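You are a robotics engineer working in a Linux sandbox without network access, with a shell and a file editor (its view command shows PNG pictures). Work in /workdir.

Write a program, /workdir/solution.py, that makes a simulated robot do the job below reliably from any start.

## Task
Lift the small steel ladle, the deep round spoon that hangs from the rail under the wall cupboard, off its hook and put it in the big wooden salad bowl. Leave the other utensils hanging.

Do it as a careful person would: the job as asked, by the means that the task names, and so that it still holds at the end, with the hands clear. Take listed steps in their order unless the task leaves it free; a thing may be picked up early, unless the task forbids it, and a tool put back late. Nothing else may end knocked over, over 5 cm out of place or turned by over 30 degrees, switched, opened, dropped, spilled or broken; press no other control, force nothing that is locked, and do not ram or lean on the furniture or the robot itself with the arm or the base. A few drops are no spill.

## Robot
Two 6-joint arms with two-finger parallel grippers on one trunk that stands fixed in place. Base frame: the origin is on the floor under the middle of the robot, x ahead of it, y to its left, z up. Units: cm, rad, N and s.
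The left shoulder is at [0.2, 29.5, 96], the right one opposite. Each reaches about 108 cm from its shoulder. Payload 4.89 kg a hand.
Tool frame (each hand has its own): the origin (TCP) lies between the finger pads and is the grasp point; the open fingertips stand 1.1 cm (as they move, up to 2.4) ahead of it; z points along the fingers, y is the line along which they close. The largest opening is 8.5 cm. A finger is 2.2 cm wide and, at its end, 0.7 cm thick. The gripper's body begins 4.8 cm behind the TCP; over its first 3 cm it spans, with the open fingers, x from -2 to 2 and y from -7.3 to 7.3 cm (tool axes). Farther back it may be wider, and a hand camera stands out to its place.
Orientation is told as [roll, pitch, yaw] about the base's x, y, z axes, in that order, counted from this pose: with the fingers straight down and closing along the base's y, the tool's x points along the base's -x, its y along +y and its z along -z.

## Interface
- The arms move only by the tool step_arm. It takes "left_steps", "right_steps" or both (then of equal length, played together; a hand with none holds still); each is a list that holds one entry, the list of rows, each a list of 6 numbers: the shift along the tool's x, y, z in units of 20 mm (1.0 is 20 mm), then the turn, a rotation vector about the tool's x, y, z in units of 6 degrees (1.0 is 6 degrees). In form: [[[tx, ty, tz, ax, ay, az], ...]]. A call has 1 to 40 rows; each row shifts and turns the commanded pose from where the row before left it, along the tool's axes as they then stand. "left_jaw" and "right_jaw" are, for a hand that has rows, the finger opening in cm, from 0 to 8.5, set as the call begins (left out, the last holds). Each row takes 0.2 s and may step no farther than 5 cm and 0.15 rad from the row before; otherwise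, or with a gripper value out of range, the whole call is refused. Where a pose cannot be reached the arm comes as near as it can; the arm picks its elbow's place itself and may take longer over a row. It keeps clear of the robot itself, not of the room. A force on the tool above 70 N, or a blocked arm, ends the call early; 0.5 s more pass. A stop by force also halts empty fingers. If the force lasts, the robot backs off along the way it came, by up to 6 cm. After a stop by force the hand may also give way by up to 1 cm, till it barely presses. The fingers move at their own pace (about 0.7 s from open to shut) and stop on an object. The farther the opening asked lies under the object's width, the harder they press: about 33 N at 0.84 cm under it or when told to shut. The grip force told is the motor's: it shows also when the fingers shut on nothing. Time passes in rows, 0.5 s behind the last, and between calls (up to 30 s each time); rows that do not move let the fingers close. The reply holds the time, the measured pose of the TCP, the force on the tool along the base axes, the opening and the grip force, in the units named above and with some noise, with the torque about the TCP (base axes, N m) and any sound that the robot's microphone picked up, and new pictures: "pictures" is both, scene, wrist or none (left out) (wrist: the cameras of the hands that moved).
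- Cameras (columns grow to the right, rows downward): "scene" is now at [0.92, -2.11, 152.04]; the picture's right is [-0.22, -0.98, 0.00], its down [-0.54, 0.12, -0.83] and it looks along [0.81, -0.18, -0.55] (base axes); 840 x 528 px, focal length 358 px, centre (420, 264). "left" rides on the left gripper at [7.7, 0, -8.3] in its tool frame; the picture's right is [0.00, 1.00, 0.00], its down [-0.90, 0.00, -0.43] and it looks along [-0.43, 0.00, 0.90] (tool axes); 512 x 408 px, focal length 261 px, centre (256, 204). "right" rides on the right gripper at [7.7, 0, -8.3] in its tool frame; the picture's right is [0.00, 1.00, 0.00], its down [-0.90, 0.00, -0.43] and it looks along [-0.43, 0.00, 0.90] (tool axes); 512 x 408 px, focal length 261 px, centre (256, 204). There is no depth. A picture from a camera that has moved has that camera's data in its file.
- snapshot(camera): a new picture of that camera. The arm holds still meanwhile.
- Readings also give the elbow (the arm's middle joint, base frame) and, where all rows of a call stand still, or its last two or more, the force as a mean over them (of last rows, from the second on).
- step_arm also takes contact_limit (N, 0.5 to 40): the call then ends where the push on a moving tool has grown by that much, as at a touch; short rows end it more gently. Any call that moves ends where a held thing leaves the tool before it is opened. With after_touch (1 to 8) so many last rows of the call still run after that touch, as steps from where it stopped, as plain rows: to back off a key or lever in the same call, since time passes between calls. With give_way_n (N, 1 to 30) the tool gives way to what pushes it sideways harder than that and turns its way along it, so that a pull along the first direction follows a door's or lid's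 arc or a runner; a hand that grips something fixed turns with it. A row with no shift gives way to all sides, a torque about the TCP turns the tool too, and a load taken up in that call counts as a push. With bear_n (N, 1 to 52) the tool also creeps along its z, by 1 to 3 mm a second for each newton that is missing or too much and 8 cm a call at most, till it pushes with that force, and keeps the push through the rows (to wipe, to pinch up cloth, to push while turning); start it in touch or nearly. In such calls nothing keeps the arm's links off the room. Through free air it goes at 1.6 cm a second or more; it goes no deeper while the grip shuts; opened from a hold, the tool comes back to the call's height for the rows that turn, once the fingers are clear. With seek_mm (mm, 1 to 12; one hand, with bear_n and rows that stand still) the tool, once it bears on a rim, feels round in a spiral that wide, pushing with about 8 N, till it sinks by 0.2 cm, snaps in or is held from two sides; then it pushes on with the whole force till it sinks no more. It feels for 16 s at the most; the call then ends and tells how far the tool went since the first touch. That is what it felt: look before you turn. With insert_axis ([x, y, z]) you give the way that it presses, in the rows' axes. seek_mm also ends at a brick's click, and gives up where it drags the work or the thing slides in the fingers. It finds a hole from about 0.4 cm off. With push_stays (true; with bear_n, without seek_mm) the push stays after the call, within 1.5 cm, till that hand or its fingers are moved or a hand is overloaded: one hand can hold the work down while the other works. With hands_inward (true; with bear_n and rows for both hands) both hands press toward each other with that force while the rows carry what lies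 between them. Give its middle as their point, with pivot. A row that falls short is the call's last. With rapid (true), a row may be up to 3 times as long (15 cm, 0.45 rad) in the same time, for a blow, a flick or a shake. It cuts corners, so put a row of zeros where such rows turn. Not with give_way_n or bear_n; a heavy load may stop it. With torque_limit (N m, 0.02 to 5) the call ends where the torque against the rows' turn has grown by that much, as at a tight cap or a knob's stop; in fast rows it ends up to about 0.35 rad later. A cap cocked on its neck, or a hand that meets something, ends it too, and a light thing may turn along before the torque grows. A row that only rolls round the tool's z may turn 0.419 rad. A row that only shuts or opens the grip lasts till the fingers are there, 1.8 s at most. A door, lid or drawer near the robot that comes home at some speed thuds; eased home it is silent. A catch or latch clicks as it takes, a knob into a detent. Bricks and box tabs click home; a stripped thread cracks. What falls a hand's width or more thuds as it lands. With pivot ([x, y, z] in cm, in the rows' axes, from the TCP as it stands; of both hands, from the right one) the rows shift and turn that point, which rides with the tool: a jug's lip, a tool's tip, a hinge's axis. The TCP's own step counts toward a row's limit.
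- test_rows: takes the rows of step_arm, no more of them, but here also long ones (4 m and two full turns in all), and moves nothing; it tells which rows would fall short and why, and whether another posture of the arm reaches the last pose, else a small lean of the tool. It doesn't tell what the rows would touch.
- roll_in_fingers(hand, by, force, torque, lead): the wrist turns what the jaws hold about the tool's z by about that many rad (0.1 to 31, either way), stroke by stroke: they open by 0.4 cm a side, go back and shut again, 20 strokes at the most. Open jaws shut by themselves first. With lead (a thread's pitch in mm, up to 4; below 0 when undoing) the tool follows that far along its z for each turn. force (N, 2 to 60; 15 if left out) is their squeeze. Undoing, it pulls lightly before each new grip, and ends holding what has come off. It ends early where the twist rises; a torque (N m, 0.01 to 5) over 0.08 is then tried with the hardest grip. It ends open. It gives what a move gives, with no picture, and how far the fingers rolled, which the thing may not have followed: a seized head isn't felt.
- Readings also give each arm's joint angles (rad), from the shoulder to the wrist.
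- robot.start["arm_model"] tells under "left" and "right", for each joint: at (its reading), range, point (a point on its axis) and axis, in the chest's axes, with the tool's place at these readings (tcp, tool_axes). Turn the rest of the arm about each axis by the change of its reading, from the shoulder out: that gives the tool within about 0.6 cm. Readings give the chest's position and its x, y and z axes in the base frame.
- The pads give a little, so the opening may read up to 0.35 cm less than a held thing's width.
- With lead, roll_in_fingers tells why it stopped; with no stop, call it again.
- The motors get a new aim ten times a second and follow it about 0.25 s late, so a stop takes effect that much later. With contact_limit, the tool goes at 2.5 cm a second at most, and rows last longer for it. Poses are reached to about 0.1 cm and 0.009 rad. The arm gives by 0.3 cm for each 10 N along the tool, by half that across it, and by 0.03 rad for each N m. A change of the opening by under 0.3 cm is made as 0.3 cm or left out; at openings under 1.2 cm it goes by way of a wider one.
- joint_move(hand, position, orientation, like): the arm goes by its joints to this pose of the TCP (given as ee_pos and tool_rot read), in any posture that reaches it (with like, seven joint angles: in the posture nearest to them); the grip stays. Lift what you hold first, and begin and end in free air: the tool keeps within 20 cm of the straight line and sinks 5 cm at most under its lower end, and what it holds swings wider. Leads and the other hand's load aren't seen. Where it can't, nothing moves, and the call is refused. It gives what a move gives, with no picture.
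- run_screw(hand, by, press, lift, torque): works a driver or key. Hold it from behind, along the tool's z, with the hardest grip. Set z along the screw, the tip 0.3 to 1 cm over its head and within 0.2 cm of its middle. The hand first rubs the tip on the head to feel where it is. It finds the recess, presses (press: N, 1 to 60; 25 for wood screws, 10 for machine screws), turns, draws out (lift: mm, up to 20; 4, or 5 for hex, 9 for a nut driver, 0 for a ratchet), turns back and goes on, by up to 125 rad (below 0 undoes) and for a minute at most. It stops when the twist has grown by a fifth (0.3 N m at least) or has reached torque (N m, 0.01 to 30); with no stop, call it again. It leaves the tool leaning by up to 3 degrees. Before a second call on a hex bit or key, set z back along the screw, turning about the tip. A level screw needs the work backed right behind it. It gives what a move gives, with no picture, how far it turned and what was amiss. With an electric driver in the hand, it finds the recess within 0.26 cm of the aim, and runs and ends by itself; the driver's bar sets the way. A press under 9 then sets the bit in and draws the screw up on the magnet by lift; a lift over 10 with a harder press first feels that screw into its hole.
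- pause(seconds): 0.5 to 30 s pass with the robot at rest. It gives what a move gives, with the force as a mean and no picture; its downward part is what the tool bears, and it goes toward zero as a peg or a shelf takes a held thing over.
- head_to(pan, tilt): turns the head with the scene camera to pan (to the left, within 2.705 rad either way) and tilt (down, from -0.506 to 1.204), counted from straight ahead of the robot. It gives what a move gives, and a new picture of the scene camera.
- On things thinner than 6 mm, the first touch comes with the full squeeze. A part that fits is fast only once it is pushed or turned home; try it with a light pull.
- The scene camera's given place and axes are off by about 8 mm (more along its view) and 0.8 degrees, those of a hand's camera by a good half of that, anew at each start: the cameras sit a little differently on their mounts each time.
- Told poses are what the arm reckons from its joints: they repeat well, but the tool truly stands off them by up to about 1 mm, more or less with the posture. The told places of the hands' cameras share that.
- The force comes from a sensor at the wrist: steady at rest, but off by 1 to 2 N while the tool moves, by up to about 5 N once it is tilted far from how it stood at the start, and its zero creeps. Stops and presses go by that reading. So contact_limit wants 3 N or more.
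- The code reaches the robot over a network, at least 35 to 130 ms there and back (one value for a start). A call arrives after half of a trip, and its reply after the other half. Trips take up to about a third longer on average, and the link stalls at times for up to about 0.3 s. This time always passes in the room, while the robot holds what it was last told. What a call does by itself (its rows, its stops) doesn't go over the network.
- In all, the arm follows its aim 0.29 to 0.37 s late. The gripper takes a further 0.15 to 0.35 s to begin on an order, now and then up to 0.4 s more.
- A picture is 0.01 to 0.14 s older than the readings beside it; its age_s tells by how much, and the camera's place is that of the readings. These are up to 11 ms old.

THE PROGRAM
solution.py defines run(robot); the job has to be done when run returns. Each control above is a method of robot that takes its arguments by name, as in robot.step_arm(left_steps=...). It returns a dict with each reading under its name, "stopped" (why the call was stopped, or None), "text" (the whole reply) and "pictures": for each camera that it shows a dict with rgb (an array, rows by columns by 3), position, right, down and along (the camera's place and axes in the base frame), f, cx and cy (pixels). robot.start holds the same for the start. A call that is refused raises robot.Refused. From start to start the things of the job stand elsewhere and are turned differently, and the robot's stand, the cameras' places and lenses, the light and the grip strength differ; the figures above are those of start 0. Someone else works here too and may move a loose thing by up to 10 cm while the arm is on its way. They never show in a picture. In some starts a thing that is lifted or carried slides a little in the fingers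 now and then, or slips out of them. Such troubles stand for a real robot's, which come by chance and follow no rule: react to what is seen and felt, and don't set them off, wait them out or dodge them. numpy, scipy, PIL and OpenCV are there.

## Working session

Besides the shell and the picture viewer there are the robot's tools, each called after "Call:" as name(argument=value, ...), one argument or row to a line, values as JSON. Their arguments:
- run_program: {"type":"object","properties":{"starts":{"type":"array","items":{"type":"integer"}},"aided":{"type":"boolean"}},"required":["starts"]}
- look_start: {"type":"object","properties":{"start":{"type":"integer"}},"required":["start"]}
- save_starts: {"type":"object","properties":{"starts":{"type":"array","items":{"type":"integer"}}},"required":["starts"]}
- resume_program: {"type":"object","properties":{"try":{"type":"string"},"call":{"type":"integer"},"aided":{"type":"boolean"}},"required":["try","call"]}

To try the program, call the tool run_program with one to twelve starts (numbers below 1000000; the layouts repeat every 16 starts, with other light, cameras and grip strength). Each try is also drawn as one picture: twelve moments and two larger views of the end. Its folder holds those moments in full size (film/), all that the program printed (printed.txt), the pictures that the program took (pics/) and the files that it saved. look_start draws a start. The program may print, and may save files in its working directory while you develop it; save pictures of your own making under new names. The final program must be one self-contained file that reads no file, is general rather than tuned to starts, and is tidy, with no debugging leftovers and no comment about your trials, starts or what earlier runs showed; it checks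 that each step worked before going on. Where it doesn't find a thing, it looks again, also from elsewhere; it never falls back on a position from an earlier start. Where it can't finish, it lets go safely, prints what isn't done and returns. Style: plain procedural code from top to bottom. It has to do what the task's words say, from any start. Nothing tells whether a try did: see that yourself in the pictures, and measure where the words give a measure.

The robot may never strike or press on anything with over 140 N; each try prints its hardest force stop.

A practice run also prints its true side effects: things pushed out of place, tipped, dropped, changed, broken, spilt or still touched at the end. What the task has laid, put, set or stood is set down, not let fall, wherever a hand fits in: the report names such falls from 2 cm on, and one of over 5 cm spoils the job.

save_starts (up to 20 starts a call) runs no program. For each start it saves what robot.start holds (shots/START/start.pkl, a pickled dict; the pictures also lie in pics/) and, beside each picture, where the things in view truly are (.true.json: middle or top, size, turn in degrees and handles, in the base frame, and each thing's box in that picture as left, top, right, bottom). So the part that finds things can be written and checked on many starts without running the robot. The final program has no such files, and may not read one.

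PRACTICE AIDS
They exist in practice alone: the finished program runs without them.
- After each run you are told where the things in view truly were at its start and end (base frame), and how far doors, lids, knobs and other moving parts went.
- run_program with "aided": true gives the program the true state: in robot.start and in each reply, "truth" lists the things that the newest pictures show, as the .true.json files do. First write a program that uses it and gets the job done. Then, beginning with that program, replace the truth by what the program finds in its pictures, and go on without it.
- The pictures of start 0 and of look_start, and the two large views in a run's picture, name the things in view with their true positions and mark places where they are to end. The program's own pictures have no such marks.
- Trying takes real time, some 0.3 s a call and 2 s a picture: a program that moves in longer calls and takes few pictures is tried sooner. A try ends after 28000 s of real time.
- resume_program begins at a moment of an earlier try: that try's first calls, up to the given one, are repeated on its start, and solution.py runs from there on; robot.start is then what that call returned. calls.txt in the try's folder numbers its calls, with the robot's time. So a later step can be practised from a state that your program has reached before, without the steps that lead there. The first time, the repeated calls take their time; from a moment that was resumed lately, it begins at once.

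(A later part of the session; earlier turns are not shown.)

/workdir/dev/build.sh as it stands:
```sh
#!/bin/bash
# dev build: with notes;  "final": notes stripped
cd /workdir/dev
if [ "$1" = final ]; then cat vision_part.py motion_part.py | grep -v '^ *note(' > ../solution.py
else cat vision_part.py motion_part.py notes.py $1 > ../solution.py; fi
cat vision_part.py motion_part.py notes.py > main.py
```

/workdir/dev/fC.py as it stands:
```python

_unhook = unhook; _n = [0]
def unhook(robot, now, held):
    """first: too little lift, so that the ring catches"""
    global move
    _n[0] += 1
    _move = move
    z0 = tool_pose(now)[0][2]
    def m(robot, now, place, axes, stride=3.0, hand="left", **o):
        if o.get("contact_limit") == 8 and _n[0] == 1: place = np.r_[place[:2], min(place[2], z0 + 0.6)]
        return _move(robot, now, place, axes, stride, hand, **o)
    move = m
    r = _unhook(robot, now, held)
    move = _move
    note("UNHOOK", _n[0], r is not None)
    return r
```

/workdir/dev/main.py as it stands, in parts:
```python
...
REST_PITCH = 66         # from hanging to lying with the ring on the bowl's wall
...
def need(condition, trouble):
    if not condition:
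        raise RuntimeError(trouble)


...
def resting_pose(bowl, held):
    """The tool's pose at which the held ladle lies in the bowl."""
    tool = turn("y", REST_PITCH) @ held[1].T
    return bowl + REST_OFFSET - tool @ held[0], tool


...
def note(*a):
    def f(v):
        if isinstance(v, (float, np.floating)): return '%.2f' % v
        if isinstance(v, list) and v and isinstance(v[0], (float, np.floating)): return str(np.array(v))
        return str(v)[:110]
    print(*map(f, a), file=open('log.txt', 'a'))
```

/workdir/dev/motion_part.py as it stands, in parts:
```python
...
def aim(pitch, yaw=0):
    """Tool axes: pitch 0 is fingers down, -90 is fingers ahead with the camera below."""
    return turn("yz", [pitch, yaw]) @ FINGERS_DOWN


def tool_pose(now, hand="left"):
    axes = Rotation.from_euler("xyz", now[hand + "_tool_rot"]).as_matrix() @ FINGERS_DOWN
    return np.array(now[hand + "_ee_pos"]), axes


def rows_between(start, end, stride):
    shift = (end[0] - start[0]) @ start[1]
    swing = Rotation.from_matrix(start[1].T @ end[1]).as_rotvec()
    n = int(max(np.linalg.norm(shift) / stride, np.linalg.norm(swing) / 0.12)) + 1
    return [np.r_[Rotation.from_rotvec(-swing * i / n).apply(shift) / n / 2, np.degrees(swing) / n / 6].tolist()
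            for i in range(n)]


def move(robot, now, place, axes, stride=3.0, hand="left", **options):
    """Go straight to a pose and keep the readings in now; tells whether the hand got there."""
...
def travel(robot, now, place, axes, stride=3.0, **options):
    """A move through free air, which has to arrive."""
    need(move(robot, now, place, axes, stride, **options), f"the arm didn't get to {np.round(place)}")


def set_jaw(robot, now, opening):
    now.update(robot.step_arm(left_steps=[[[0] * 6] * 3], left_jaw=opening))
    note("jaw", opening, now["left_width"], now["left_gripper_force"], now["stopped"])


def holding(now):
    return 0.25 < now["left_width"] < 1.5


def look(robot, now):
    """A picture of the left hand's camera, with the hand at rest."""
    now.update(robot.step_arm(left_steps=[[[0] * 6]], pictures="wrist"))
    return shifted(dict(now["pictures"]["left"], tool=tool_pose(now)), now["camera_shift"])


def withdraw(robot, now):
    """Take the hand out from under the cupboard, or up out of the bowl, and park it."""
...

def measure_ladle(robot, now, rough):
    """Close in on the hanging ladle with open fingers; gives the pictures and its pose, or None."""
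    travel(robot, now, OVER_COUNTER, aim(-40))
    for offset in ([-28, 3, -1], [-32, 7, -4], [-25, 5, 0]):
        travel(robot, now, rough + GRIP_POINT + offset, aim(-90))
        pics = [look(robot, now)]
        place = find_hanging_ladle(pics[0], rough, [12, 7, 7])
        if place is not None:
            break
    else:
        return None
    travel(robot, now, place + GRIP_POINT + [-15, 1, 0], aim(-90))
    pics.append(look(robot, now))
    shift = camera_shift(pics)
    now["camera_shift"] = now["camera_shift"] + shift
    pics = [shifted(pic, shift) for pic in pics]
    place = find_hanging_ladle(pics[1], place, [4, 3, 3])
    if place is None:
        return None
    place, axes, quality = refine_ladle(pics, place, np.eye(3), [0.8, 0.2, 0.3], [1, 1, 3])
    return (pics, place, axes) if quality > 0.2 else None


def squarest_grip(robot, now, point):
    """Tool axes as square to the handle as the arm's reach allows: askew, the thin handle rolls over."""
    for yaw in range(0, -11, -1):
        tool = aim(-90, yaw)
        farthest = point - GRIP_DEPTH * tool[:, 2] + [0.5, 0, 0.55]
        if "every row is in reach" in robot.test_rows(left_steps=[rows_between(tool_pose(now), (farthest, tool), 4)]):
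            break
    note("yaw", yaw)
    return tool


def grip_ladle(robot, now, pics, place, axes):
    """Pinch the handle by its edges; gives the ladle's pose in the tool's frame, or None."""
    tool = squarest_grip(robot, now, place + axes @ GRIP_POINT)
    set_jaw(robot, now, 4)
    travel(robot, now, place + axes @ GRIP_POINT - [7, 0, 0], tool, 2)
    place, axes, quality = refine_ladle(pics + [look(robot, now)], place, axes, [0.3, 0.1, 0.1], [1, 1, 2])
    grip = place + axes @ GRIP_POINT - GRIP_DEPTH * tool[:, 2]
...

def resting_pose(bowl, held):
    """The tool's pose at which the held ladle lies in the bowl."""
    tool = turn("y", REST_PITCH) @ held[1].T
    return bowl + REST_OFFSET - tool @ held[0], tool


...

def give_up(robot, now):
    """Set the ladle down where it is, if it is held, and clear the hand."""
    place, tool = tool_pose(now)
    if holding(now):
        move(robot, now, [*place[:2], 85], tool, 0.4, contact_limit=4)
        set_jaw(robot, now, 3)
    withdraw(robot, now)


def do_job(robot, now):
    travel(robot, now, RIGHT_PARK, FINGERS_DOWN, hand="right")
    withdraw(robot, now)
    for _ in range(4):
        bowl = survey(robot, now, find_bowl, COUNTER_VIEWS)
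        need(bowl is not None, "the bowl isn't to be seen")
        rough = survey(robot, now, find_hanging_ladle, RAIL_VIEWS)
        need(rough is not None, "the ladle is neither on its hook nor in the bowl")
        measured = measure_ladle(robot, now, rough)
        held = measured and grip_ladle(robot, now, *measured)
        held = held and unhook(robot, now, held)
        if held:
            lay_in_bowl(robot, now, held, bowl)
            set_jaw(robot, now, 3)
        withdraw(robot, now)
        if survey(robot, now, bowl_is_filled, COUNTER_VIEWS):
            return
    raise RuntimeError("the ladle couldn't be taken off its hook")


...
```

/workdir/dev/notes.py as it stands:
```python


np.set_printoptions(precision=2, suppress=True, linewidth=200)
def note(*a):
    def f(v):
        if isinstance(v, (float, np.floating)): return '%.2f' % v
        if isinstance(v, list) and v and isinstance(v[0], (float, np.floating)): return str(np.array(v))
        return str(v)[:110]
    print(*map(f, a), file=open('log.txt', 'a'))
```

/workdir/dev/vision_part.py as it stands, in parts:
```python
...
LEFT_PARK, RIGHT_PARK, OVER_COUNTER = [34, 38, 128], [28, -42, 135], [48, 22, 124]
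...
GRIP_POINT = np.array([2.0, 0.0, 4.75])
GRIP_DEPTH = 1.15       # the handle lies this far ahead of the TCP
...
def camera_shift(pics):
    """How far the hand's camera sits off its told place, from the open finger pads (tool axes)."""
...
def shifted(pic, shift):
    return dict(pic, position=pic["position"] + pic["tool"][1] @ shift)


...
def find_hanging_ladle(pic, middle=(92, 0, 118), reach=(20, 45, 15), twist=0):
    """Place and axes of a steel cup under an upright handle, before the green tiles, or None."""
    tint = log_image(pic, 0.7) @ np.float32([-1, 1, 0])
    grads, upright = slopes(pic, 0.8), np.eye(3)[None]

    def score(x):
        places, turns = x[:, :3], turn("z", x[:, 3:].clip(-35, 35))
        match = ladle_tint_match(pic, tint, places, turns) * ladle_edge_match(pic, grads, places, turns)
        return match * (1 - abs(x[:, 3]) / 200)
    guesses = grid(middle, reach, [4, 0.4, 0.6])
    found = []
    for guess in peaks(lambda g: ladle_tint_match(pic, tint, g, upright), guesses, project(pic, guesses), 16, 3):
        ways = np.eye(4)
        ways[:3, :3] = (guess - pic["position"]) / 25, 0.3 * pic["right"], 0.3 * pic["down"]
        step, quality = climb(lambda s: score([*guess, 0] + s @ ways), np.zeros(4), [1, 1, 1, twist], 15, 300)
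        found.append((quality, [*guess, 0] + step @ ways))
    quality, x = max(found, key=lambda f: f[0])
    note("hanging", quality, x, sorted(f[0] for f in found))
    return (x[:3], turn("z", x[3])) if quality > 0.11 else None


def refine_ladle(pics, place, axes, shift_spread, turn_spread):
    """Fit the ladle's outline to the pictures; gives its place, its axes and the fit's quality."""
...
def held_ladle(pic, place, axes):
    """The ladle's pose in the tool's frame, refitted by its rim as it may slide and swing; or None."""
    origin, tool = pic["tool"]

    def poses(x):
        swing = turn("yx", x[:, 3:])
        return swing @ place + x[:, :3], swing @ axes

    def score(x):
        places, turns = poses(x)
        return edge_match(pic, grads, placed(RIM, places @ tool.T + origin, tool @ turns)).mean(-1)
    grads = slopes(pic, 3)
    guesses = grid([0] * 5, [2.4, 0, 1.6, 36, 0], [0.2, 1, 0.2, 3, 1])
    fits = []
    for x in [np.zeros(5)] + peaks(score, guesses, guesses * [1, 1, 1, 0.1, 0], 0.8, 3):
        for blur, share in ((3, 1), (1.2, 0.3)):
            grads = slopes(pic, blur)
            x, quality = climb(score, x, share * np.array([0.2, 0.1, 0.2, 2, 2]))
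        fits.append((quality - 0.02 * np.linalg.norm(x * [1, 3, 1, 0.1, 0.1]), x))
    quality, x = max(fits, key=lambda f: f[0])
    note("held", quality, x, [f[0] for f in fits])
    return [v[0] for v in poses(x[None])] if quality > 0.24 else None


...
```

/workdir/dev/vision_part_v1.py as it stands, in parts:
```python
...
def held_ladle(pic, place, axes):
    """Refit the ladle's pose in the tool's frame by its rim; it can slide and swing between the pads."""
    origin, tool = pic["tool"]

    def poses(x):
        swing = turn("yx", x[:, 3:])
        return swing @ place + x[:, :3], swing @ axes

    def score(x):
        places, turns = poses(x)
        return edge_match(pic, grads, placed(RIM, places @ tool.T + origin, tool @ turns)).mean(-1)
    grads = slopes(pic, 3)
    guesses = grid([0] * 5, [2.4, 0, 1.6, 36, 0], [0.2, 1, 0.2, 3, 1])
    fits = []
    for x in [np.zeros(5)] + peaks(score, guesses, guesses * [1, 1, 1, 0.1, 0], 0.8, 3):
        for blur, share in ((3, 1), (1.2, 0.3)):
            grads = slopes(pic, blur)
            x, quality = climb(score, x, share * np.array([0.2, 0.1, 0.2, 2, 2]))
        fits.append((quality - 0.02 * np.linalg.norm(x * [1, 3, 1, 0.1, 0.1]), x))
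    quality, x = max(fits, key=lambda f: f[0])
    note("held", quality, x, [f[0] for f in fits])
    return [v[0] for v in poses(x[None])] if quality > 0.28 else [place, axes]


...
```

View /workdir/dev/z.png

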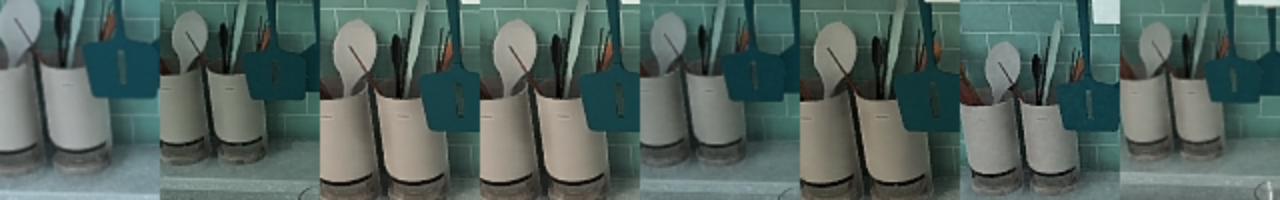

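```bash
cd /workdir/dev; python - <<'E'
s=open('vision_part.py').read()
s=s.replace("if quality > 0.11 else None","if quality > 0.16 else None")
s=s.replace('''    return [v[0] for v in poses(x[None])] if quality > 0.24 else None''','''    return [v[0] for v in poses(x[None])] if quality > 0.28 else [place, axes]''')
s=s.replace('''    """The ladle's pose in the tool's frame, refitted by its rim as it may slide and swing; or None."""''','''    """Refit the ladle's pose in the tool's frame by its rim; it can slide and swing between the pads."""''')
open('vision_part.py','w').write(s)

s=open('motion_part.py').read()
a=s.index('def measure_ladle'); b=s.index('def resting_pose')
s=s[:a]+'''def measure_ladle(robot, now, rough):
    """Close in on the hanging ladle with open fingers; gives the pictures and its pose, or None."""
    travel(robot, now, OVER_COUNTER, aim(-40))
    for offset in ([-28, 3, -1], [-32, 7, -4], [-25, 5, 0]):
        travel(robot, now, rough + GRIP_POINT + offset, aim(-90))
        pics = [look(robot, now)]
        found = find_hanging_ladle(pics[0], rough, [12, 7, 7], twist=10)
        if found is not None:
            break
    else:
        return None
    travel(robot, now, found[0] + GRIP_POINT + [-15, 1, 0], aim(-90))
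    pics.append(look(robot, now))
    shift = camera_shift(pics)
    now["camera_shift"] = now["camera_shift"] + shift
    pics = [shifted(pic, shift) for pic in pics]
    found = find_hanging_ladle(pics[1], found[0], [4, 3, 3], twist=10)
    if found is None:
        return None
    place, axes, quality = refine_ladle(pics, *found, [0.8, 0.2, 0.3], [1, 1, 3])
    return (pics, place, axes) if quality > 0.2 else None


def squarest_grip(robot, now, point, axes):
    """Tool axes as square to the handle as room and reach allow: askew, the thin handle rolls over."""
    square = 5 * round(np.clip(np.degrees(np.arctan2(axes[1, 0], axes[0, 0])), -20, 0) / 5)
    for yaw in range(square, square - 11, -1):
        tool = aim(-90, yaw)
        farthest = point - GRIP_DEPTH * tool[:, 2] + [0.5, 0, 0.55]
        if "every row is in reach" in robot.test_rows(left_steps=[rows_between(tool_pose(now), (farthest, tool), 4)]):
            break
    note("yaw", yaw)
    return tool


def grip_ladle(robot, now, pics, place, axes):
    """Pinch the handle by its edges; gives the ladle's pose in the tool's frame, or None."""
    tool = squarest_grip(robot, now, place + axes @ GRIP_POINT, axes)
    set_jaw(robot, now, 4)
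    travel(robot, now, place + axes @ GRIP_POINT - 7 * tool[:, 2], tool, 2)
    place, axes, quality = refine_ladle(pics + [look(robot, now)], place, axes, [0.3, 0.1, 0.1], [1, 1, 2])
    grip = place + axes @ GRIP_POINT - GRIP_DEPTH * tool[:, 2]
    if quality < 0.2 or not move(robot, now, grip, tool, 0.5, contact_limit=6):
        return None
    set_jaw(robot, now, 0)
    if 0.6 < now["left_width"] < 1.1:
        return tool.T @ (place - grip), tool.T @ axes
    set_jaw(robot, now, 4)
    return None


def unhook(robot, now):
    """Lead the ring over the hook's prong, then back and down; if it catches, hang it back."""
    grip, tool = tool_pose(now)
    way = grip + np.array([[0, 0, 0], [0, 0, 0.55], [-2.1, 0, 2.3], [-5, 0, 2.3], [-9, -0.5, -3]])
    for i in range(1, len(way)):
        if not move(robot, now, way[i], tool, 0.3, contact_limit=8):
            break
    else:
        move(robot, now, grip + [-24, 0, -4], tool, 2)
        return True
    if holding(now):
        for place in way[i - 1::-1]:
            move(robot, now, place, tool, 0.3, contact_limit=8)
    set_jaw(robot, now, 4)
    return False


'''+s[b:]
s=s.replace('''        measured = measure_ladle(robot, now, rough)
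        held = measured and grip_ladle(robot, now, *measured)
        held = held and unhook(robot, now, held)
        if held:
''','''        measured = measure_ladle(robot, now, rough[0])
        held = measured and grip_ladle(robot, now, *measured)
        if held and unhook(robot, now):
''')
open('motion_part.py','w').write(s)
s=open('fC.py').read()
s=s.replace("robot, now, held","robot, now").replace("r is not None","r")
open('fC.py','w').write(s)
E
./build.sh fC.py
```

```text
(no output)
```

Call:
run_program(
  starts=[4,2,9,1],
)

```text
start 4: the program ran to its end; ended at 116 s after 55 calls; force stops 0; side effects: none; picture: runs/022_start4/film.png
truly, at the start (base frame, cm): small ladle middle [92.5, -4.8, 122.6], turned -90.0 degrees; wooden salad bowl middle [51.0, 4.0, 91.5], turned -90.0 degrees; paper towel box door middle [77.6, 6.9, 134.3], turned to 0.0 degrees (shut 0.0, open 100.0)
truly, at the end (base frame, cm): small ladle middle [53.6, 4.1, 91.6], turned -87.0 degrees; wooden salad bowl middle [51.0, 4.0, 91.5], turned -90.0 degrees
truly, parts that move: paper towel box door turns from 0 (shut) to 100 (open) degrees: 0 at the start, 0 to 0 on the way, 0 at the end; ninth rack link turns from 0 (shut) to 85 (open) degrees: -0 at the start, -0 to -0 on the way, -0 at the end; eighth rack link turns from 0 (shut) to 85 (open) degrees: -0 at the start, -0 to -0 on the way, -0 at the end; seventh rack link turns from 0 (shut) to 85 (open) degrees: 0 at the start, 0 to 0 on the way, 0 at the end; sixth rack link turns from 0 (shut) to 85 (open) degrees: -0 at the start, -0 to -0 on the way, -0 at the end; first screen leaf turns from 0 (shut) to 165 (open) degrees: 0 at the start, 0 to 0 on the way, 0 at the end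; second screen leaf turns from 0 (shut) to 85 (open) degrees: 0 at the start, 0 to 0 on the way, 0 at the end; silicone tipped tongs arm turns from 0 (shut) to 12 (open) degrees: -0 at the start, -0 to -0 on the way, -0 at the end
Done: the ladle lies in the bowl.

start 2: the program ran to its end; ended at 122 s after 62 calls; force stops 0; side effects: none; picture: runs/022_start2/film.png
truly, at the start (base frame, cm): small ladle middle [97.5, -4.8, 122.6], turned -90.0 degrees; wooden salad bowl middle [56.2, 12.9, 91.5], turned -87.0 degrees
truly, at the end (base frame, cm): small ladle middle [59.1, 13.3, 91.8], turned -88.0 degrees; wooden salad bowl middle [56.2, 12.9, 91.5], turned -87.0 degrees
truly, parts that move: paper towel box door turns from 0 (shut) to 100 (open) degrees: 0 at the start, 0 to 0 on the way, 0 at the end; first screen leaf turns from 0 (shut) to 165 (open) degrees: 0 at the start, 0 to 0 on the way, 0 at the end; second screen leaf turns from 0 (shut) to 85 (open) degrees: 0 at the start, 0 to 0 on the way, 0 at the end; silicone tipped tongs arm turns from 0 (shut) to 12 (open) degrees: -0 at the start, -0 to -0 on the way, -0 at the end; third screen leaf turns from 0 (shut) to 165 (open) degrees: -0 at the start, -0 to -0 on the way, -0 at the end; ninth rack link turns from 0 (shut) to 85 (open) degrees: -0 at the start, -0 to -0 on the way, -0 at the end; eighth rack link turns from 0 (shut) to 85 (open) degrees: -0 at the start, -0 to -0 on the way, -0 at the end; seventh rack link turns from 0 (shut) to 85 (open) degrees: 0 at the start, 0 to 0 on the way, 0 at the end
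Done: the ladle lies in the bowl.

start 9: the program ran to its end; ended at 114 s after 55 calls; force stops 0; side effects: none; picture: runs/022_start9/film.png
truly, at the start (base frame, cm): small ladle middle [92.5, -4.8, 122.6], turned -90.0 degrees; wooden salad bowl middle [52.1, 7.0, 91.5], turned 101.0 degrees; paper towel box door middle [77.6, 6.9, 134.3], turned to 0.0 degrees (shut 0.0, open 100.0); first screen leaf middle [70.4, -14.0, 105.5], turned to 0.0 degrees (shut 0.0, open 165.0)
truly, at the end (base frame, cm): small ladle middle [54.8, 7.1, 91.6], turned -93.0 degrees; wooden salad bowl middle [52.1, 7.0, 91.5], turned 101.0 degrees
truly, parts that move: paper towel box door turns from 0 (shut) to 100 (open) degrees: 0 at the start, 0 to 0 on the way, 0 at the end; first screen leaf turns from 0 (shut) to 165 (open) degrees: 0 at the start, 0 to 0 on the way, 0 at the end; ninth rack link turns from 0 (shut) to 85 (open) degrees: -0 at the start, -0 to -0 on the way, -0 at the end; eighth rack link turns from 0 (shut) to 85 (open) degrees: -0 at the start, -0 to -0 on the way, -0 at the end; seventh rack link turns from 0 (shut) to 85 (open) degrees: 0 at the start, 0 to 0 on the way, 0 at the end; sixth rack link turns from 0 (shut) to 85 (open) degrees: -0 at the start, -0 to -0 on the way, -0 at the end; second screen leaf turns from 0 (shut) to 85 (open) degrees: 0 at the start, 0 to 0 on the way, 0 at the end; silicone tipped tongs arm turns from 0 (shut) to 12 (open) degrees: -0 at the start, -0 to -0 on the way, -0 at the end
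Done: the ladle lies in the bowl.

start 1: the program ran to its end; ended at 117 s after 55 calls; force stops 0; side effects: none; picture: runs/022_start1/film.png
truly, at the start (base frame, cm): small ladle middle [87.5, 0.2, 122.6], turned -90.0 degrees; wooden salad bowl middle [47.0, 9.0, 91.5], turned -90.0 degrees; first screen leaf middle [65.4, -9.0, 105.5], turned to 0.0 degrees (shut 0.0, open 165.0); paper towel box door middle [72.6, 12.0, 134.3], turned to 0.0 degrees (shut 0.0, open 100.0)
truly, at the end (base frame, cm): small ladle middle [49.6, 9.1, 91.6], turned -90.0 degrees; wooden salad bowl middle [47.0, 9.0, 91.5], turned -90.0 degrees
truly, parts that move: first screen leaf turns from 0 (shut) to 165 (open) degrees: 0 at the start, 0 to 0 on the way, 0 at the end; paper towel box door turns from 0 (shut) to 100 (open) degrees: 0 at the start, 0 to 0 on the way, 0 at the end; ninth rack link turns from 0 (shut) to 85 (open) degrees: -0 at the start, -0 to -0 on the way, -0 at the end; eighth rack link turns from 0 (shut) to 85 (open) degrees: -0 at the start, -0 to -0 on the way, -0 at the end; silicone tipped tongs arm turns from 0 (shut) to 12 (open) degrees: -0 at the start, -0 to -0 on the way, -0 at the end; seventh rack link turns from 0 (shut) to 85 (open) degrees: 0 at the start, 0 to 0 on the way, 0 at the end; sixth rack link turns from 0 (shut) to 85 (open) degrees: -0 at the start, -0 to -0 on the way, -0 at the end; fifth rack link turns from 0 (shut) to 85 (open) degrees: -0 at the start, -0 to -0 on the way, -0 at the end
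Done: the ladle lies in the bowl.
```

```bash
cd /workdir/runs; for s in 4 2 9 1; do echo == $s; grep -E '^(UNHOOK|jaw 0|refine|filled|touch|yaw|held)|stopped' 022_start$s/log.txt | cut -c1-150; done
cd ../dev; cat > fD.py <<'E'

_lay = lay_in_bowl
def lay_in_bowl(robot, now, held, bowl):
    """the bowl was elsewhere at first; and the first descent is aimed at its rim"""
    global move
    _move = move; n = [0]
    def m(robot, now, place, axes, stride=3.0, hand="left", **o):
        if n[0] == 0 and (o.get("contact_limit") == 3 or place[2] < 104):
            place = place + [5, 0, 0]; n[0] += o.get("contact_limit") == 3
        return _move(robot, now, place, axes, stride, hand, **o)
    move = m
    _lay(robot, now, held, bowl + [-3, 9, 0])
    move = _move
E
./build.sh fD.py
```

```text
== 4
refine 0.37 [ 92.32  -4.63 115.99] [-0.02  0.03 -0.04  0.16 -0.71 -0.38]
yaw 0
refine 0.36 [ 92.58  -4.76 116.13] [ 0.26 -0.13  0.14  0.09  0.64  2.42]
jaw 0 0.77 20.70 None
move left [ 84.44  -5.25 117.85] [ 88.24  -4.74 121.37] [-4.6  1.7  3.7] 0.77 20.80 stopped in row 4 (left hand): the force on the tool changed by as 
UNHOOK 1 False
filled 0.00
refine 0.40 [ 92.76  -4.92 116.1 ] [ 0.51 -0.05  0.06  0.2  -1.8   2.39]
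yaw 0
refine 0.39 [ 92.65  -4.94 116.16] [-0.11 -0.02  0.05  0.15  1.13  0.16]
jaw 0 0.77 20.90 None
UNHOOK 2 True
held 0.45 [ 0.01 -0.33 -0.01  1.24 -1.79] [0.45 0.45 0.26 0.45]
move left [52.13  4.52 88.04] [52.25  4.57 90.36] [-1.8  0.4  1.1] 0.77 20.80 stopped in row 33 (left hand): the force on the tool changed by as much 
touch [ 0.12  0.05 -0.18]
filled 3.80
== 2
refine 0.41 [ 97.56  -4.59 116.25] [-0.12  0.08 -0.    0.66  0.13  1.12]
yaw -7
refine 0.39 [ 97.76  -4.66 116.25] [ 0.2  -0.07  0.   -0.34 -0.67 -0.85]
jaw 0 0.77 44.50 None
move left [ 89.61  -5.   118.  ] [ 93.38  -4.31 121.96] [ 4.4 -2.3  1. ] 0.44 41.40 stopped in row 4 (left hand): the force on the tool changed by as 
UNHOOK 1 False
filled 0.00
refine 0.42 [ 97.69  -4.19 116.17] [  0.41   0.61   0.01   2.    -1.96 -13.94]
yaw -15
refine 0.39 [ 97.49  -4.33 116.12] [-0.2  -0.14 -0.05 -0.79  1.32  2.55]
jaw 0 0.77 45.00 None
UNHOOK 2 True
held 0.38 [ 0.04 -0.14  0.12  1.52  0.42] [0.38 0.27 0.29 0.23]
move left [57.8  13.35 87.96] [57.84 13.43 90.5 ] [ 1.4 -0.4  0.1] 0.77 44.80 stopped in row 32 (left hand): the force on the tool changed by as much 
touch [0.04 0.08 0.04]
filled 5.56
== 9
refine 0.42 [ 92.63  -4.77 116.26] [ 0.42 -0.05  0.06 -0.27 -1.56 -0.34]
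yaw 0
refine 0.41 [ 92.79  -4.77 116.27] [ 0.17  0.    0.   -0.07 -0.58  0.14]
jaw 0 0.77 26.50 None
move left [ 84.51  -5.22 118.05] [ 88.26  -4.75 121.62] [ 2.8 -1.   2. ] 0.77 27.60 stopped in row 4 (left hand): the force on the tool changed by as 
UNHOOK 1 False
filled 0.00
refine 0.42 [ 92.88  -4.77 116.28] [ 0.67 -0.06  0.1  -0.45 -2.64 -0.48]
yaw 0
refine 0.41 [ 92.74  -4.75 116.24] [-0.14  0.02 -0.04  0.12  0.64  0.23]
jaw 0 0.77 27.00 None
UNHOOK 2 True
held 0.43 [-0.03 -0.03 -0.01  1.81  0.95] [0.43 0.28 0.24 0.27]
move left [53.62  6.83 87.95] [53.64  6.83 90.09] [-0.6 -0.3 -0.6] 0.77 26.60 stopped in row 33 (left hand): the force on the tool changed by as much 
touch [ 0.02 -0.   -0.36]
filled 4.92
== 1
refine 0.42 [ 87.45   0.22 116.12] [ 0.13 -0.04  0.02 -0.05 -0.43  0.78]
yaw 0
refine 0.41 [ 87.48   0.23 116.16] [ 0.03  0.01  0.04  0.16 -0.24  0.03]
jaw 0 0.76 25.00 None
move left [ 79.3   -0.34 117.9 ] [ 83.05   0.2  121.43] [-0.8  1.1  0.4] 0.76 24.90 stopped in row 4 (left hand): the force on the tool changed by as 
UNHOOK 1 False
filled 0.00
refine 0.41 [ 87.31   0.55 116.13] [-0.02  0.01 -0.    0.47 -0.19  0.9 ]
yaw -10
refine 0.40 [ 87.44   0.53 116.18] [ 0.12 -0.01  0.05  0.04  0.11  0.04]
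jaw 0 0.76 25.00 None
UNHOOK 2 True
held 0.48 [-0.13 -0.01 -0.02  1.08  0.04] [0.48 0.48 0.3  0.27]
move left [48.02  8.98 87.99] [48.13  8.99 90.  ] [-1.1 -0.1  0. ] 0.76 25.10 stopped in row 34 (left hand): the force on the tool changed by as much 
touch [ 0.11  0.01 -0.49]
filled 4.70
```

Call:
run_program(
  starts=[5,16,23],
)

```text
start 5: the program ran to its end; ended at 83 s after 38 calls; force stops 0; side effects: none; picture: runs/023_start5/film.png
truly, at the start (base frame, cm): small ladle middle [92.5, 0.2, 122.6], turned -90.0 degrees; wooden salad bowl middle [51.3, 9.0, 91.5], turned -90.0 degrees; paper towel box door middle [77.6, 11.9, 134.3], turned to 0.0 degrees (shut 0.0, open 100.0); first screen leaf middle [70.4, -9.0, 105.5], turned to 0.0 degrees (shut 0.0, open 165.0)
truly, at the end (base frame, cm): small ladle middle [53.9, 9.8, 91.6], turned -88.0 degrees; wooden salad bowl middle [51.3, 9.0, 91.5], turned -90.0 degrees
truly, parts that move: paper towel box door turns from 0 (shut) to 100 (open) degrees: 0 at the start, 0 to 0 on the way, 0 at the end; first screen leaf turns from 0 (shut) to 165 (open) degrees: 0 at the start, 0 to 0 on the way, 0 at the end; ninth rack link turns from 0 (shut) to 85 (open) degrees: -0 at the start, -0 to -0 on the way, -0 at the end; eighth rack link turns from 0 (shut) to 85 (open) degrees: -0 at the start, -0 to -0 on the way, -0 at the end; seventh rack link turns from 0 (shut) to 85 (open) degrees: 0 at the start, 0 to 0 on the way, 0 at the end; second screen leaf turns from 0 (shut) to 85 (open) degrees: 0 at the start, 0 to 0 on the way, 0 at the end; silicone tipped tongs arm turns from 0 (shut) to 12 (open) degrees: -0 at the start, -0 to -0 on the way, -0 at the end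; third screen leaf turns from 0 (shut) to 165 (open) degrees: -0 at the start, -0 to -0 on the way, -0 at the end
Done: the ladle lies in the bowl.

start 16: the program ran to its end; ended at 84 s after 43 calls; force stops 0; side effects: none; picture: runs/023_start16/film.png
truly, at the start (base frame, cm): small ladle middle [97.5, -4.8, 122.6], turned -90.0 degrees; wooden salad bowl middle [54.6, 4.0, 91.5], turned -90.0 degrees
truly, at the end (base frame, cm): small ladle middle [57.3, 3.8, 91.7], turned -87.0 degrees; wooden salad bowl middle [54.6, 4.0, 91.5], turned -90.0 degrees
truly, parts that move: paper towel box door turns from 0 (shut) to 100 (open) degrees: 0 at the start, 0 to 0 on the way, 0 at the end; first screen leaf turns from 0 (shut) to 165 (open) degrees: 0 at the start, 0 to 0 on the way, 0 at the end; second screen leaf turns from 0 (shut) to 85 (open) degrees: 0 at the start, 0 to 0 on the way, 0 at the end; silicone tipped tongs arm turns from 0 (shut) to 12 (open) degrees: -0 at the start, -0 to -0 on the way, -0 at the end; third screen leaf turns from 0 (shut) to 165 (open) degrees: -0 at the start, -0 to -0 on the way, -0 at the end; ninth rack link turns from 0 (shut) to 85 (open) degrees: -0 at the start, -0 to -0 on the way, -0 at the end; eighth rack link turns from 0 (shut) to 85 (open) degrees: -0 at the start, -0 to -0 on the way, -0 at the end; seventh rack link turns from 0 (shut) to 85 (open) degrees: 0 at the start, 0 to 0 on the way, 0 at the end
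Done: the ladle lies in the bowl.

start 23: the program ran to its end; ended at 85 s after 39 calls; force stops 0; side effects: none; picture: runs/023_start23/film.png
truly, at the start (base frame, cm): small ladle middle [92.5, -4.8, 122.6], turned -90.0 degrees; wooden salad bowl middle [57.0, 8.1, 91.5], turned -90.0 degrees; paper towel box door middle [77.6, 6.9, 134.3], turned to 0.0 degrees (shut 0.0, open 100.0); first screen leaf middle [70.4, -14.0, 105.5], turned to 0.0 degrees (shut 0.0, open 165.0)
truly, at the end (base frame, cm): small ladle middle [59.8, 7.6, 91.7], turned -87.0 degrees; wooden salad bowl middle [57.0, 8.1, 91.5], turned -90.0 degrees
truly, parts that move: paper towel box door turns from 0 (shut) to 100 (open) degrees: 0 at the start, 0 to 0 on the way, 0 at the end; first screen leaf turns from 0 (shut) to 165 (open) degrees: 0 at the start, 0 to 0 on the way, 0 at the end; ninth rack link turns from 0 (shut) to 85 (open) degrees: -0 at the start, -0 to -0 on the way, -0 at the end; eighth rack link turns from 0 (shut) to 85 (open) degrees: -0 at the start, -0 to -0 on the way, -0 at the end; seventh rack link turns from 0 (shut) to 85 (open) degrees: 0 at the start, 0 to 0 on the way, 0 at the end; sixth rack link turns from 0 (shut) to 85 (open) degrees: -0 at the start, -0 to -0 on the way, -0 at the end; fifth rack link turns from 0 (shut) to 85 (open) degrees: -0 at the start, -0 to -0 on the way, -0 at the end; second screen leaf turns from 0 (shut) to 85 (open) degrees: 0 at the start, 0 to 0 on the way, 0 at the end
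Done: the ladle lies in the bowl.
```

```bash
cd /workdir/runs; for s in 5 16 23; do echo == $s; grep -A40 -m1 '^held' 023_start$s/log.txt | grep -E '^(bowl|filled|touch|yaw|held)|stopped' | cut -c1-150; done
```

```text
== 5
held 0.32 [ 0.23 -0.42 -0.32  0.31 -6.73] [0.32 0.21 0.19 0.27]
bowl 0.80 [51.59  9.43 96.94]
bowl 0.38 [51.26  9.12 96.89]
held 0.46 [ 0.01  0.12 -0.13  0.59  0.73] [0.46 0.46 0.46 0.46]
bowl 0.73 [51.59  9.43 96.91]
bowl 0.27 [51.05  9.12 97.13]
move left [58.07  9.39 87.68] [58.12  9.37 93.9 ] [ 1.   0.1 -3.1] 0.76 39.50 stopped in row 24 (left hand): the force on the tool changed by as much 
touch [ 5.05 -0.02  3.72]
held 0.44 [ 0.12 -0.34  0.22 -6.31 -2.28] [0.44 0.44 0.44 0.44]
bowl 0.74 [51.56  9.42 96.94]
bowl 0.30 [50.96  9.08 97.16]
move left [53.05  9.73 87.9 ] [52.91  9.6  90.39] [ 1.3 -0.1 -2.9] 0.71 39.20 stopped in row 33 (left hand): the force on the tool changed by as much 
touch [-0.14 -0.13 -0.01]
bowl 0.83 [51.59  9.44 96.94]
filled 5.53
== 16
held 0.41 [-0.1  -0.09 -0.01  1.07 -0.13] [0.41 0.41 0.26 0.3 ]
bowl 0.73 [54.87  2.24 98.18]
bowl 0.27 [54.21  3.96 97.01]
held 0.51 [-0.06 -0.05  0.14 -0.4   0.87] [0.51 0.51 0.33 0.33]
bowl 0.71 [54.91  2.24 98.12]
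bowl 0.28 [54.38  3.93 96.97]
move left [60.77  4.17 87.91] [60.75  4.12 94.18] [ 0.4 -0.6 -2.8] 0.76 33.10 stopped in row 23 (left hand): the force on the tool changed by as much 
touch [ 4.98 -0.05  3.77]
held 0.37 [ 0.26 -0.14 -0.02 -6.02 -2.22] [0.37 0.37 0.37 0.17]
bowl 0.71 [54.9   2.24 98.12]
bowl 0.28 [54.22  4.   97.03]
move left [55.86  4.38 88.02] [55.82  4.33 90.56] [ 0.3 -0.6 -2.1] 0.76 31.70 stopped in row 32 (left hand): the force on the tool changed by as much 
touch [-0.04 -0.05  0.04]
bowl 0.83 [54.96  2.25 98.13]
filled 5.75
== 23
held 0.32 [ 0.21 -0.26 -0.17  2.72 -2.78] [0.32 0.2  0.27 0.2 ]
bowl 0.80 [56.42  8.79 97.42]
bowl 0.34 [57.07  8.04 96.91]
held 0.32 [-0.01 -0.13 -0.14 -2.08 -3.08] [0.31 0.23 0.26 0.32]
bowl 0.72 [56.36  8.77 97.4 ]
bowl 0.23 [57.14  7.98 96.92]
move left [64.09  8.35 87.63] [64.02  8.39 94.57] [ 1.4  1.  -1.1] 0.75 27.50 stopped in row 22 (left hand): the force on the tool changed by as much 
touch [4.93 0.04 4.44]
held 0.37 [ 0.19 -0.24  0.16 -5.25 -6.4 ] [0.37 0.37 0.37 0.11]
bowl 0.72 [56.35  8.78 97.41]
bowl 0.27 [56.86  8.02 96.96]
move left [58.97  8.66 87.83] [58.97  8.67 92.36] [ 0.3  0.3 -0.1] 0.00 19.40 stopped in row 26 (left hand): the held thing left the tool; the command
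touch [0.   0.01 2.03]
bowl 0.82 [56.39  8.78 97.45]
filled 5.55
```

```bash
cd /workdir/dev; cat > fE.py <<'E'

_lay = lay_in_bowl
def lay_in_bowl(robot, now, held, bowl):
    rest, tool = resting_pose(bowl, held)
    if bowl[1] < 6:
        move(robot, now, rest + [0, 0, 21], tool, 2)
        need(False, "forced over the bowl")
    if bowl[1] < 10:
        need(False, "forced on the way")
    now.update(robot.step_arm(left_steps=[[[0] * 6] * 3], left_jaw=2))
    now.update(robot.step_arm(left_steps=[[[0] * 6] * 3], left_jaw=0))
    _lay(robot, now, held, bowl)
E
./build.sh fE.py
```

```text
(no output)
```

Call:
run_program(
  starts=[4,5,12],
)

```text
start 4: the program ran to its end; ended at 65 s after 26 calls; force stops 0; side effects: none; picture: runs/024_start4/film.png
truly, at the start (base frame, cm): small ladle middle [92.5, -4.8, 122.6], turned -90.0 degrees; wooden salad bowl middle [51.0, 4.0, 91.5], turned -90.0 degrees; paper towel box door middle [77.6, 6.9, 134.3], turned to 0.0 degrees (shut 0.0, open 100.0)
truly, at the end (base frame, cm): small ladle middle [53.1, 4.1, 91.3], turned -90.0 degrees; wooden salad bowl middle [51.0, 4.0, 91.5], turned -90.0 degrees
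truly, parts that move: paper towel box door turns from 0 (shut) to 100 (open) degrees: 0 at the start, 0 to 0 on the way, 0 at the end; ninth rack link turns from 0 (shut) to 85 (open) degrees: -0 at the start, -0 to -0 on the way, -0 at the end; eighth rack link turns from 0 (shut) to 85 (open) degrees: -0 at the start, -0 to -0 on the way, -0 at the end; seventh rack link turns from 0 (shut) to 85 (open) degrees: 0 at the start, 0 to 0 on the way, 0 at the end; sixth rack link turns from 0 (shut) to 85 (open) degrees: -0 at the start, -0 to -0 on the way, -0 at the end; first screen leaf turns from 0 (shut) to 165 (open) degrees: 0 at the start, 0 to 0 on the way, 0 at the end; second screen leaf turns from 0 (shut) to 85 (open) degrees: 0 at the start, 0 to 0 on the way, 0 at the end; silicone tipped tongs arm turns from 0 (shut) to 12 (open) degrees: -0 at the start, -0 to -0 on the way, -0 at the end
Not done: the ladle isn't laid in the bowl (forced over the bowl).

start 5: the program ran to its end; ended at 57 s after 25 calls; force stops 0; side effects: salad bowl was pushed out of place; picture: runs/024_start5/film.png
truly, at the start (base frame, cm): small ladle middle [92.5, 0.2, 122.6], turned -90.0 degrees; wooden salad bowl middle [51.3, 9.0, 91.5], turned -90.0 degrees; paper towel box door middle [77.6, 11.9, 134.3], turned to 0.0 degrees (shut 0.0, open 100.0); first screen leaf middle [70.4, -9.0, 105.5], turned to 0.0 degrees (shut 0.0, open 165.0)
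truly, at the end (base frame, cm): small ladle middle [79.2, 1.8, 89.4], turned -48.0 degrees; wooden salad bowl middle [44.6, 3.3, 91.5], turned -125.0 degrees
truly, parts that move: paper towel box door turns from 0 (shut) to 100 (open) degrees: 0 at the start, 0 to 0 on the way, 0 at the end; first screen leaf turns from 0 (shut) to 165 (open) degrees: 0 at the start, 0 to 0 on the way, 0 at the end; ninth rack link turns from 0 (shut) to 85 (open) degrees: -0 at the start, -0 to -0 on the way, -0 at the end; eighth rack link turns from 0 (shut) to 85 (open) degrees: -0 at the start, -0 to -0 on the way, -0 at the end; seventh rack link turns from 0 (shut) to 85 (open) degrees: 0 at the start, 0 to 0 on the way, 0 at the end; second screen leaf turns from 0 (shut) to 85 (open) degrees: 0 at the start, 0 to 0 on the way, 0 at the end; silicone tipped tongs arm turns from 0 (shut) to 12 (open) degrees: -0 at the start, -0 to -0 on the way, -0 at the end; third screen leaf turns from 0 (shut) to 165 (open) degrees: -0 at the start, -0 to -0 on the way, -0 at the end
Not done: the ladle isn't laid in the bowl (forced on the way).

start 12: the program ran to its end; ended at 64 s after 32 calls; force stops 0; side effects: none; picture: runs/024_start12/film.png
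truly, at the start (base frame, cm): small ladle middle [92.5, 0.2, 122.6], turned -90.0 degrees; wooden salad bowl middle [51.0, 11.7, 91.5], turned 95.0 degrees
truly, at the end (base frame, cm): small ladle middle [52.5, 10.3, 91.2], turned -93.0 degrees; wooden salad bowl middle [51.0, 11.7, 91.5], turned 95.0 degrees
truly, parts that move: paper towel box door turns from 0 (shut) to 100 (open) degrees: 0 at the start, 0 to 0 on the way, 0 at the end; first screen leaf turns from 0 (shut) to 165 (open) degrees: 0 at the start, 0 to 0 on the way, 0 at the end; ninth rack link turns from 0 (shut) to 85 (open) degrees: -0 at the start, -0 to -0 on the way, -0 at the end; eighth rack link turns from 0 (shut) to 85 (open) degrees: -0 at the start, -0 to -0 on the way, -0 at the end; seventh rack link turns from 0 (shut) to 85 (open) degrees: 0 at the start, 0 to 0 on the way, 0 at the end; second screen leaf turns from 0 (shut) to 85 (open) degrees: 0 at the start, 0 to 0 on the way, 0 at the end; silicone tipped tongs arm turns from 0 (shut) to 12 (open) degrees: -0 at the start, -0 to -0 on the way, -0 at the end; third screen leaf turns from 0 (shut) to 165 (open) degrees: -0 at the start, -0 to -0 on the way, -0 at the end
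Done: the ladle lies in the bowl.
```

```bash
cd /workdir/dev; python - <<'E'
s=open('motion_part.py').read()
a=s.index('def give_up'); b=s.index('def do_job')
s=s[:a]+'''def give_up(robot, now):
    """Set the ladle down, if it is held, and clear the hand."""
    if holding(now):
        (x, y, z), tool = tool_pose(now)[0], aim(REST_PITCH - 90)
        if move(robot, now, [min(x, 58), y, max(z, 112)], tool, 0.5, contact_limit=8):
            move(robot, now, [min(x, 58), y, 85], tool, 0.4, contact_limit=3)
        set_jaw(robot, now, 3)
    withdraw(robot, now)


'''+s[b:]
open('motion_part.py','w').write(s)
E
./build.sh fE.py
```

```text
(no output)
```

Call:
run_program(
  starts=[5,1],
)

```text
start 5: the program ran to its end; ended at 67 s after 26 calls; force stops 0; side effects: none; picture: runs/025_start5/film.png
truly, at the start (base frame, cm): small ladle middle [92.5, 0.2, 122.6], turned -90.0 degrees; wooden salad bowl middle [51.3, 9.0, 91.5], turned -90.0 degrees; paper towel box door middle [77.6, 11.9, 134.3], turned to 0.0 degrees (shut 0.0, open 100.0); first screen leaf middle [70.4, -9.0, 105.5], turned to 0.0 degrees (shut 0.0, open 165.0)
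truly, at the end (base frame, cm): small ladle middle [56.0, 3.5, 93.1], turned -114.0 degrees; wooden salad bowl middle [52.1, 8.4, 91.5], turned -94.0 degrees
truly, parts that move: paper towel box door turns from 0 (shut) to 100 (open) degrees: 0 at the start, 0 to 0 on the way, 0 at the end; first screen leaf turns from 0 (shut) to 165 (open) degrees: 0 at the start, 0 to 0 on the way, 0 at the end; ninth rack link turns from 0 (shut) to 85 (open) degrees: -0 at the start, -0 to -0 on the way, -0 at the end; eighth rack link turns from 0 (shut) to 85 (open) degrees: -0 at the start, -0 to -0 on the way, -0 at the end; seventh rack link turns from 0 (shut) to 85 (open) degrees: 0 at the start, 0 to 0 on the way, 0 at the end; second screen leaf turns from 0 (shut) to 85 (open) degrees: 0 at the start, 0 to 0 on the way, 0 at the end; silicone tipped tongs arm turns from 0 (shut) to 12 (open) degrees: -0 at the start, -0 to -0 on the way, -0 at the end; third screen leaf turns from 0 (shut) to 165 (open) degrees: -0 at the start, -0 to -0 on the way, -0 at the end
Not done: the ladle isn't laid in the bowl (forced on the way).

start 1: the program ran to its end; ended at 65 s after 26 calls; force stops 0; side effects: none; picture: runs/025_start1/film.png
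truly, at the start (base frame, cm): small ladle middle [87.5, 0.2, 122.6], turned -90.0 degrees; wooden salad bowl middle [47.0, 9.0, 91.5], turned -90.0 degrees; first screen leaf middle [65.4, -9.0, 105.5], turned to 0.0 degrees (shut 0.0, open 165.0); paper towel box door middle [72.6, 12.0, 134.3], turned to 0.0 degrees (shut 0.0, open 100.0)
truly, at the end (base frame, cm): small ladle middle [49.4, 6.6, 92.1], turned -150.0 degrees; wooden salad bowl middle [47.0, 9.0, 91.5], turned -90.0 degrees
truly, parts that move: first screen leaf turns from 0 (shut) to 165 (open) degrees: 0 at the start, 0 to 0 on the way, 0 at the end; paper towel box door turns from 0 (shut) to 100 (open) degrees: 0 at the start, 0 to 0 on the way, 0 at the end; ninth rack link turns from 0 (shut) to 85 (open) degrees: -0 at the start, -0 to -0 on the way, -0 at the end; eighth rack link turns from 0 (shut) to 85 (open) degrees: -0 at the start, -0 to -0 on the way, -0 at the end; silicone tipped tongs arm turns from 0 (shut) to 12 (open) degrees: -0 at the start, -0 to -0 on the way, -0 at the end; seventh rack link turns from 0 (shut) to 85 (open) degrees: 0 at the start, 0 to 0 on the way, 0 at the end; sixth rack link turns from 0 (shut) to 85 (open) degrees: -0 at the start, -0 to -0 on the way, -0 at the end; second screen leaf turns from 0 (shut) to 85 (open) degrees: 0 at the start, 0 to 0 on the way, 0 at the end
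Not done: the ladle isn't laid in the bowl (forced on the way).
```

```bash
cd /workdir/dev; ./build.sh; cat > summ.sh <<'E'
#!/bin/bash
cd /workdir/runs
for d in $1_*; do echo "$d $(grep -c '^yaw' $d/log.txt)x $(grep '^yaw' $d/log.txt|head -1) | $(grep '^jaw 0' $d/log.txt|cut -c7-17|head -1) | $(grep '^held' $d/log.txt|cut -d']' -f1|tr '\n' ' ') | $(grep '^touch' $d/log.txt|tr '\n' ' ') $(grep -c 'left the tool' $d/log.txt)"; done
E
chmod +x summ.sh
```

```text
(no output)
```

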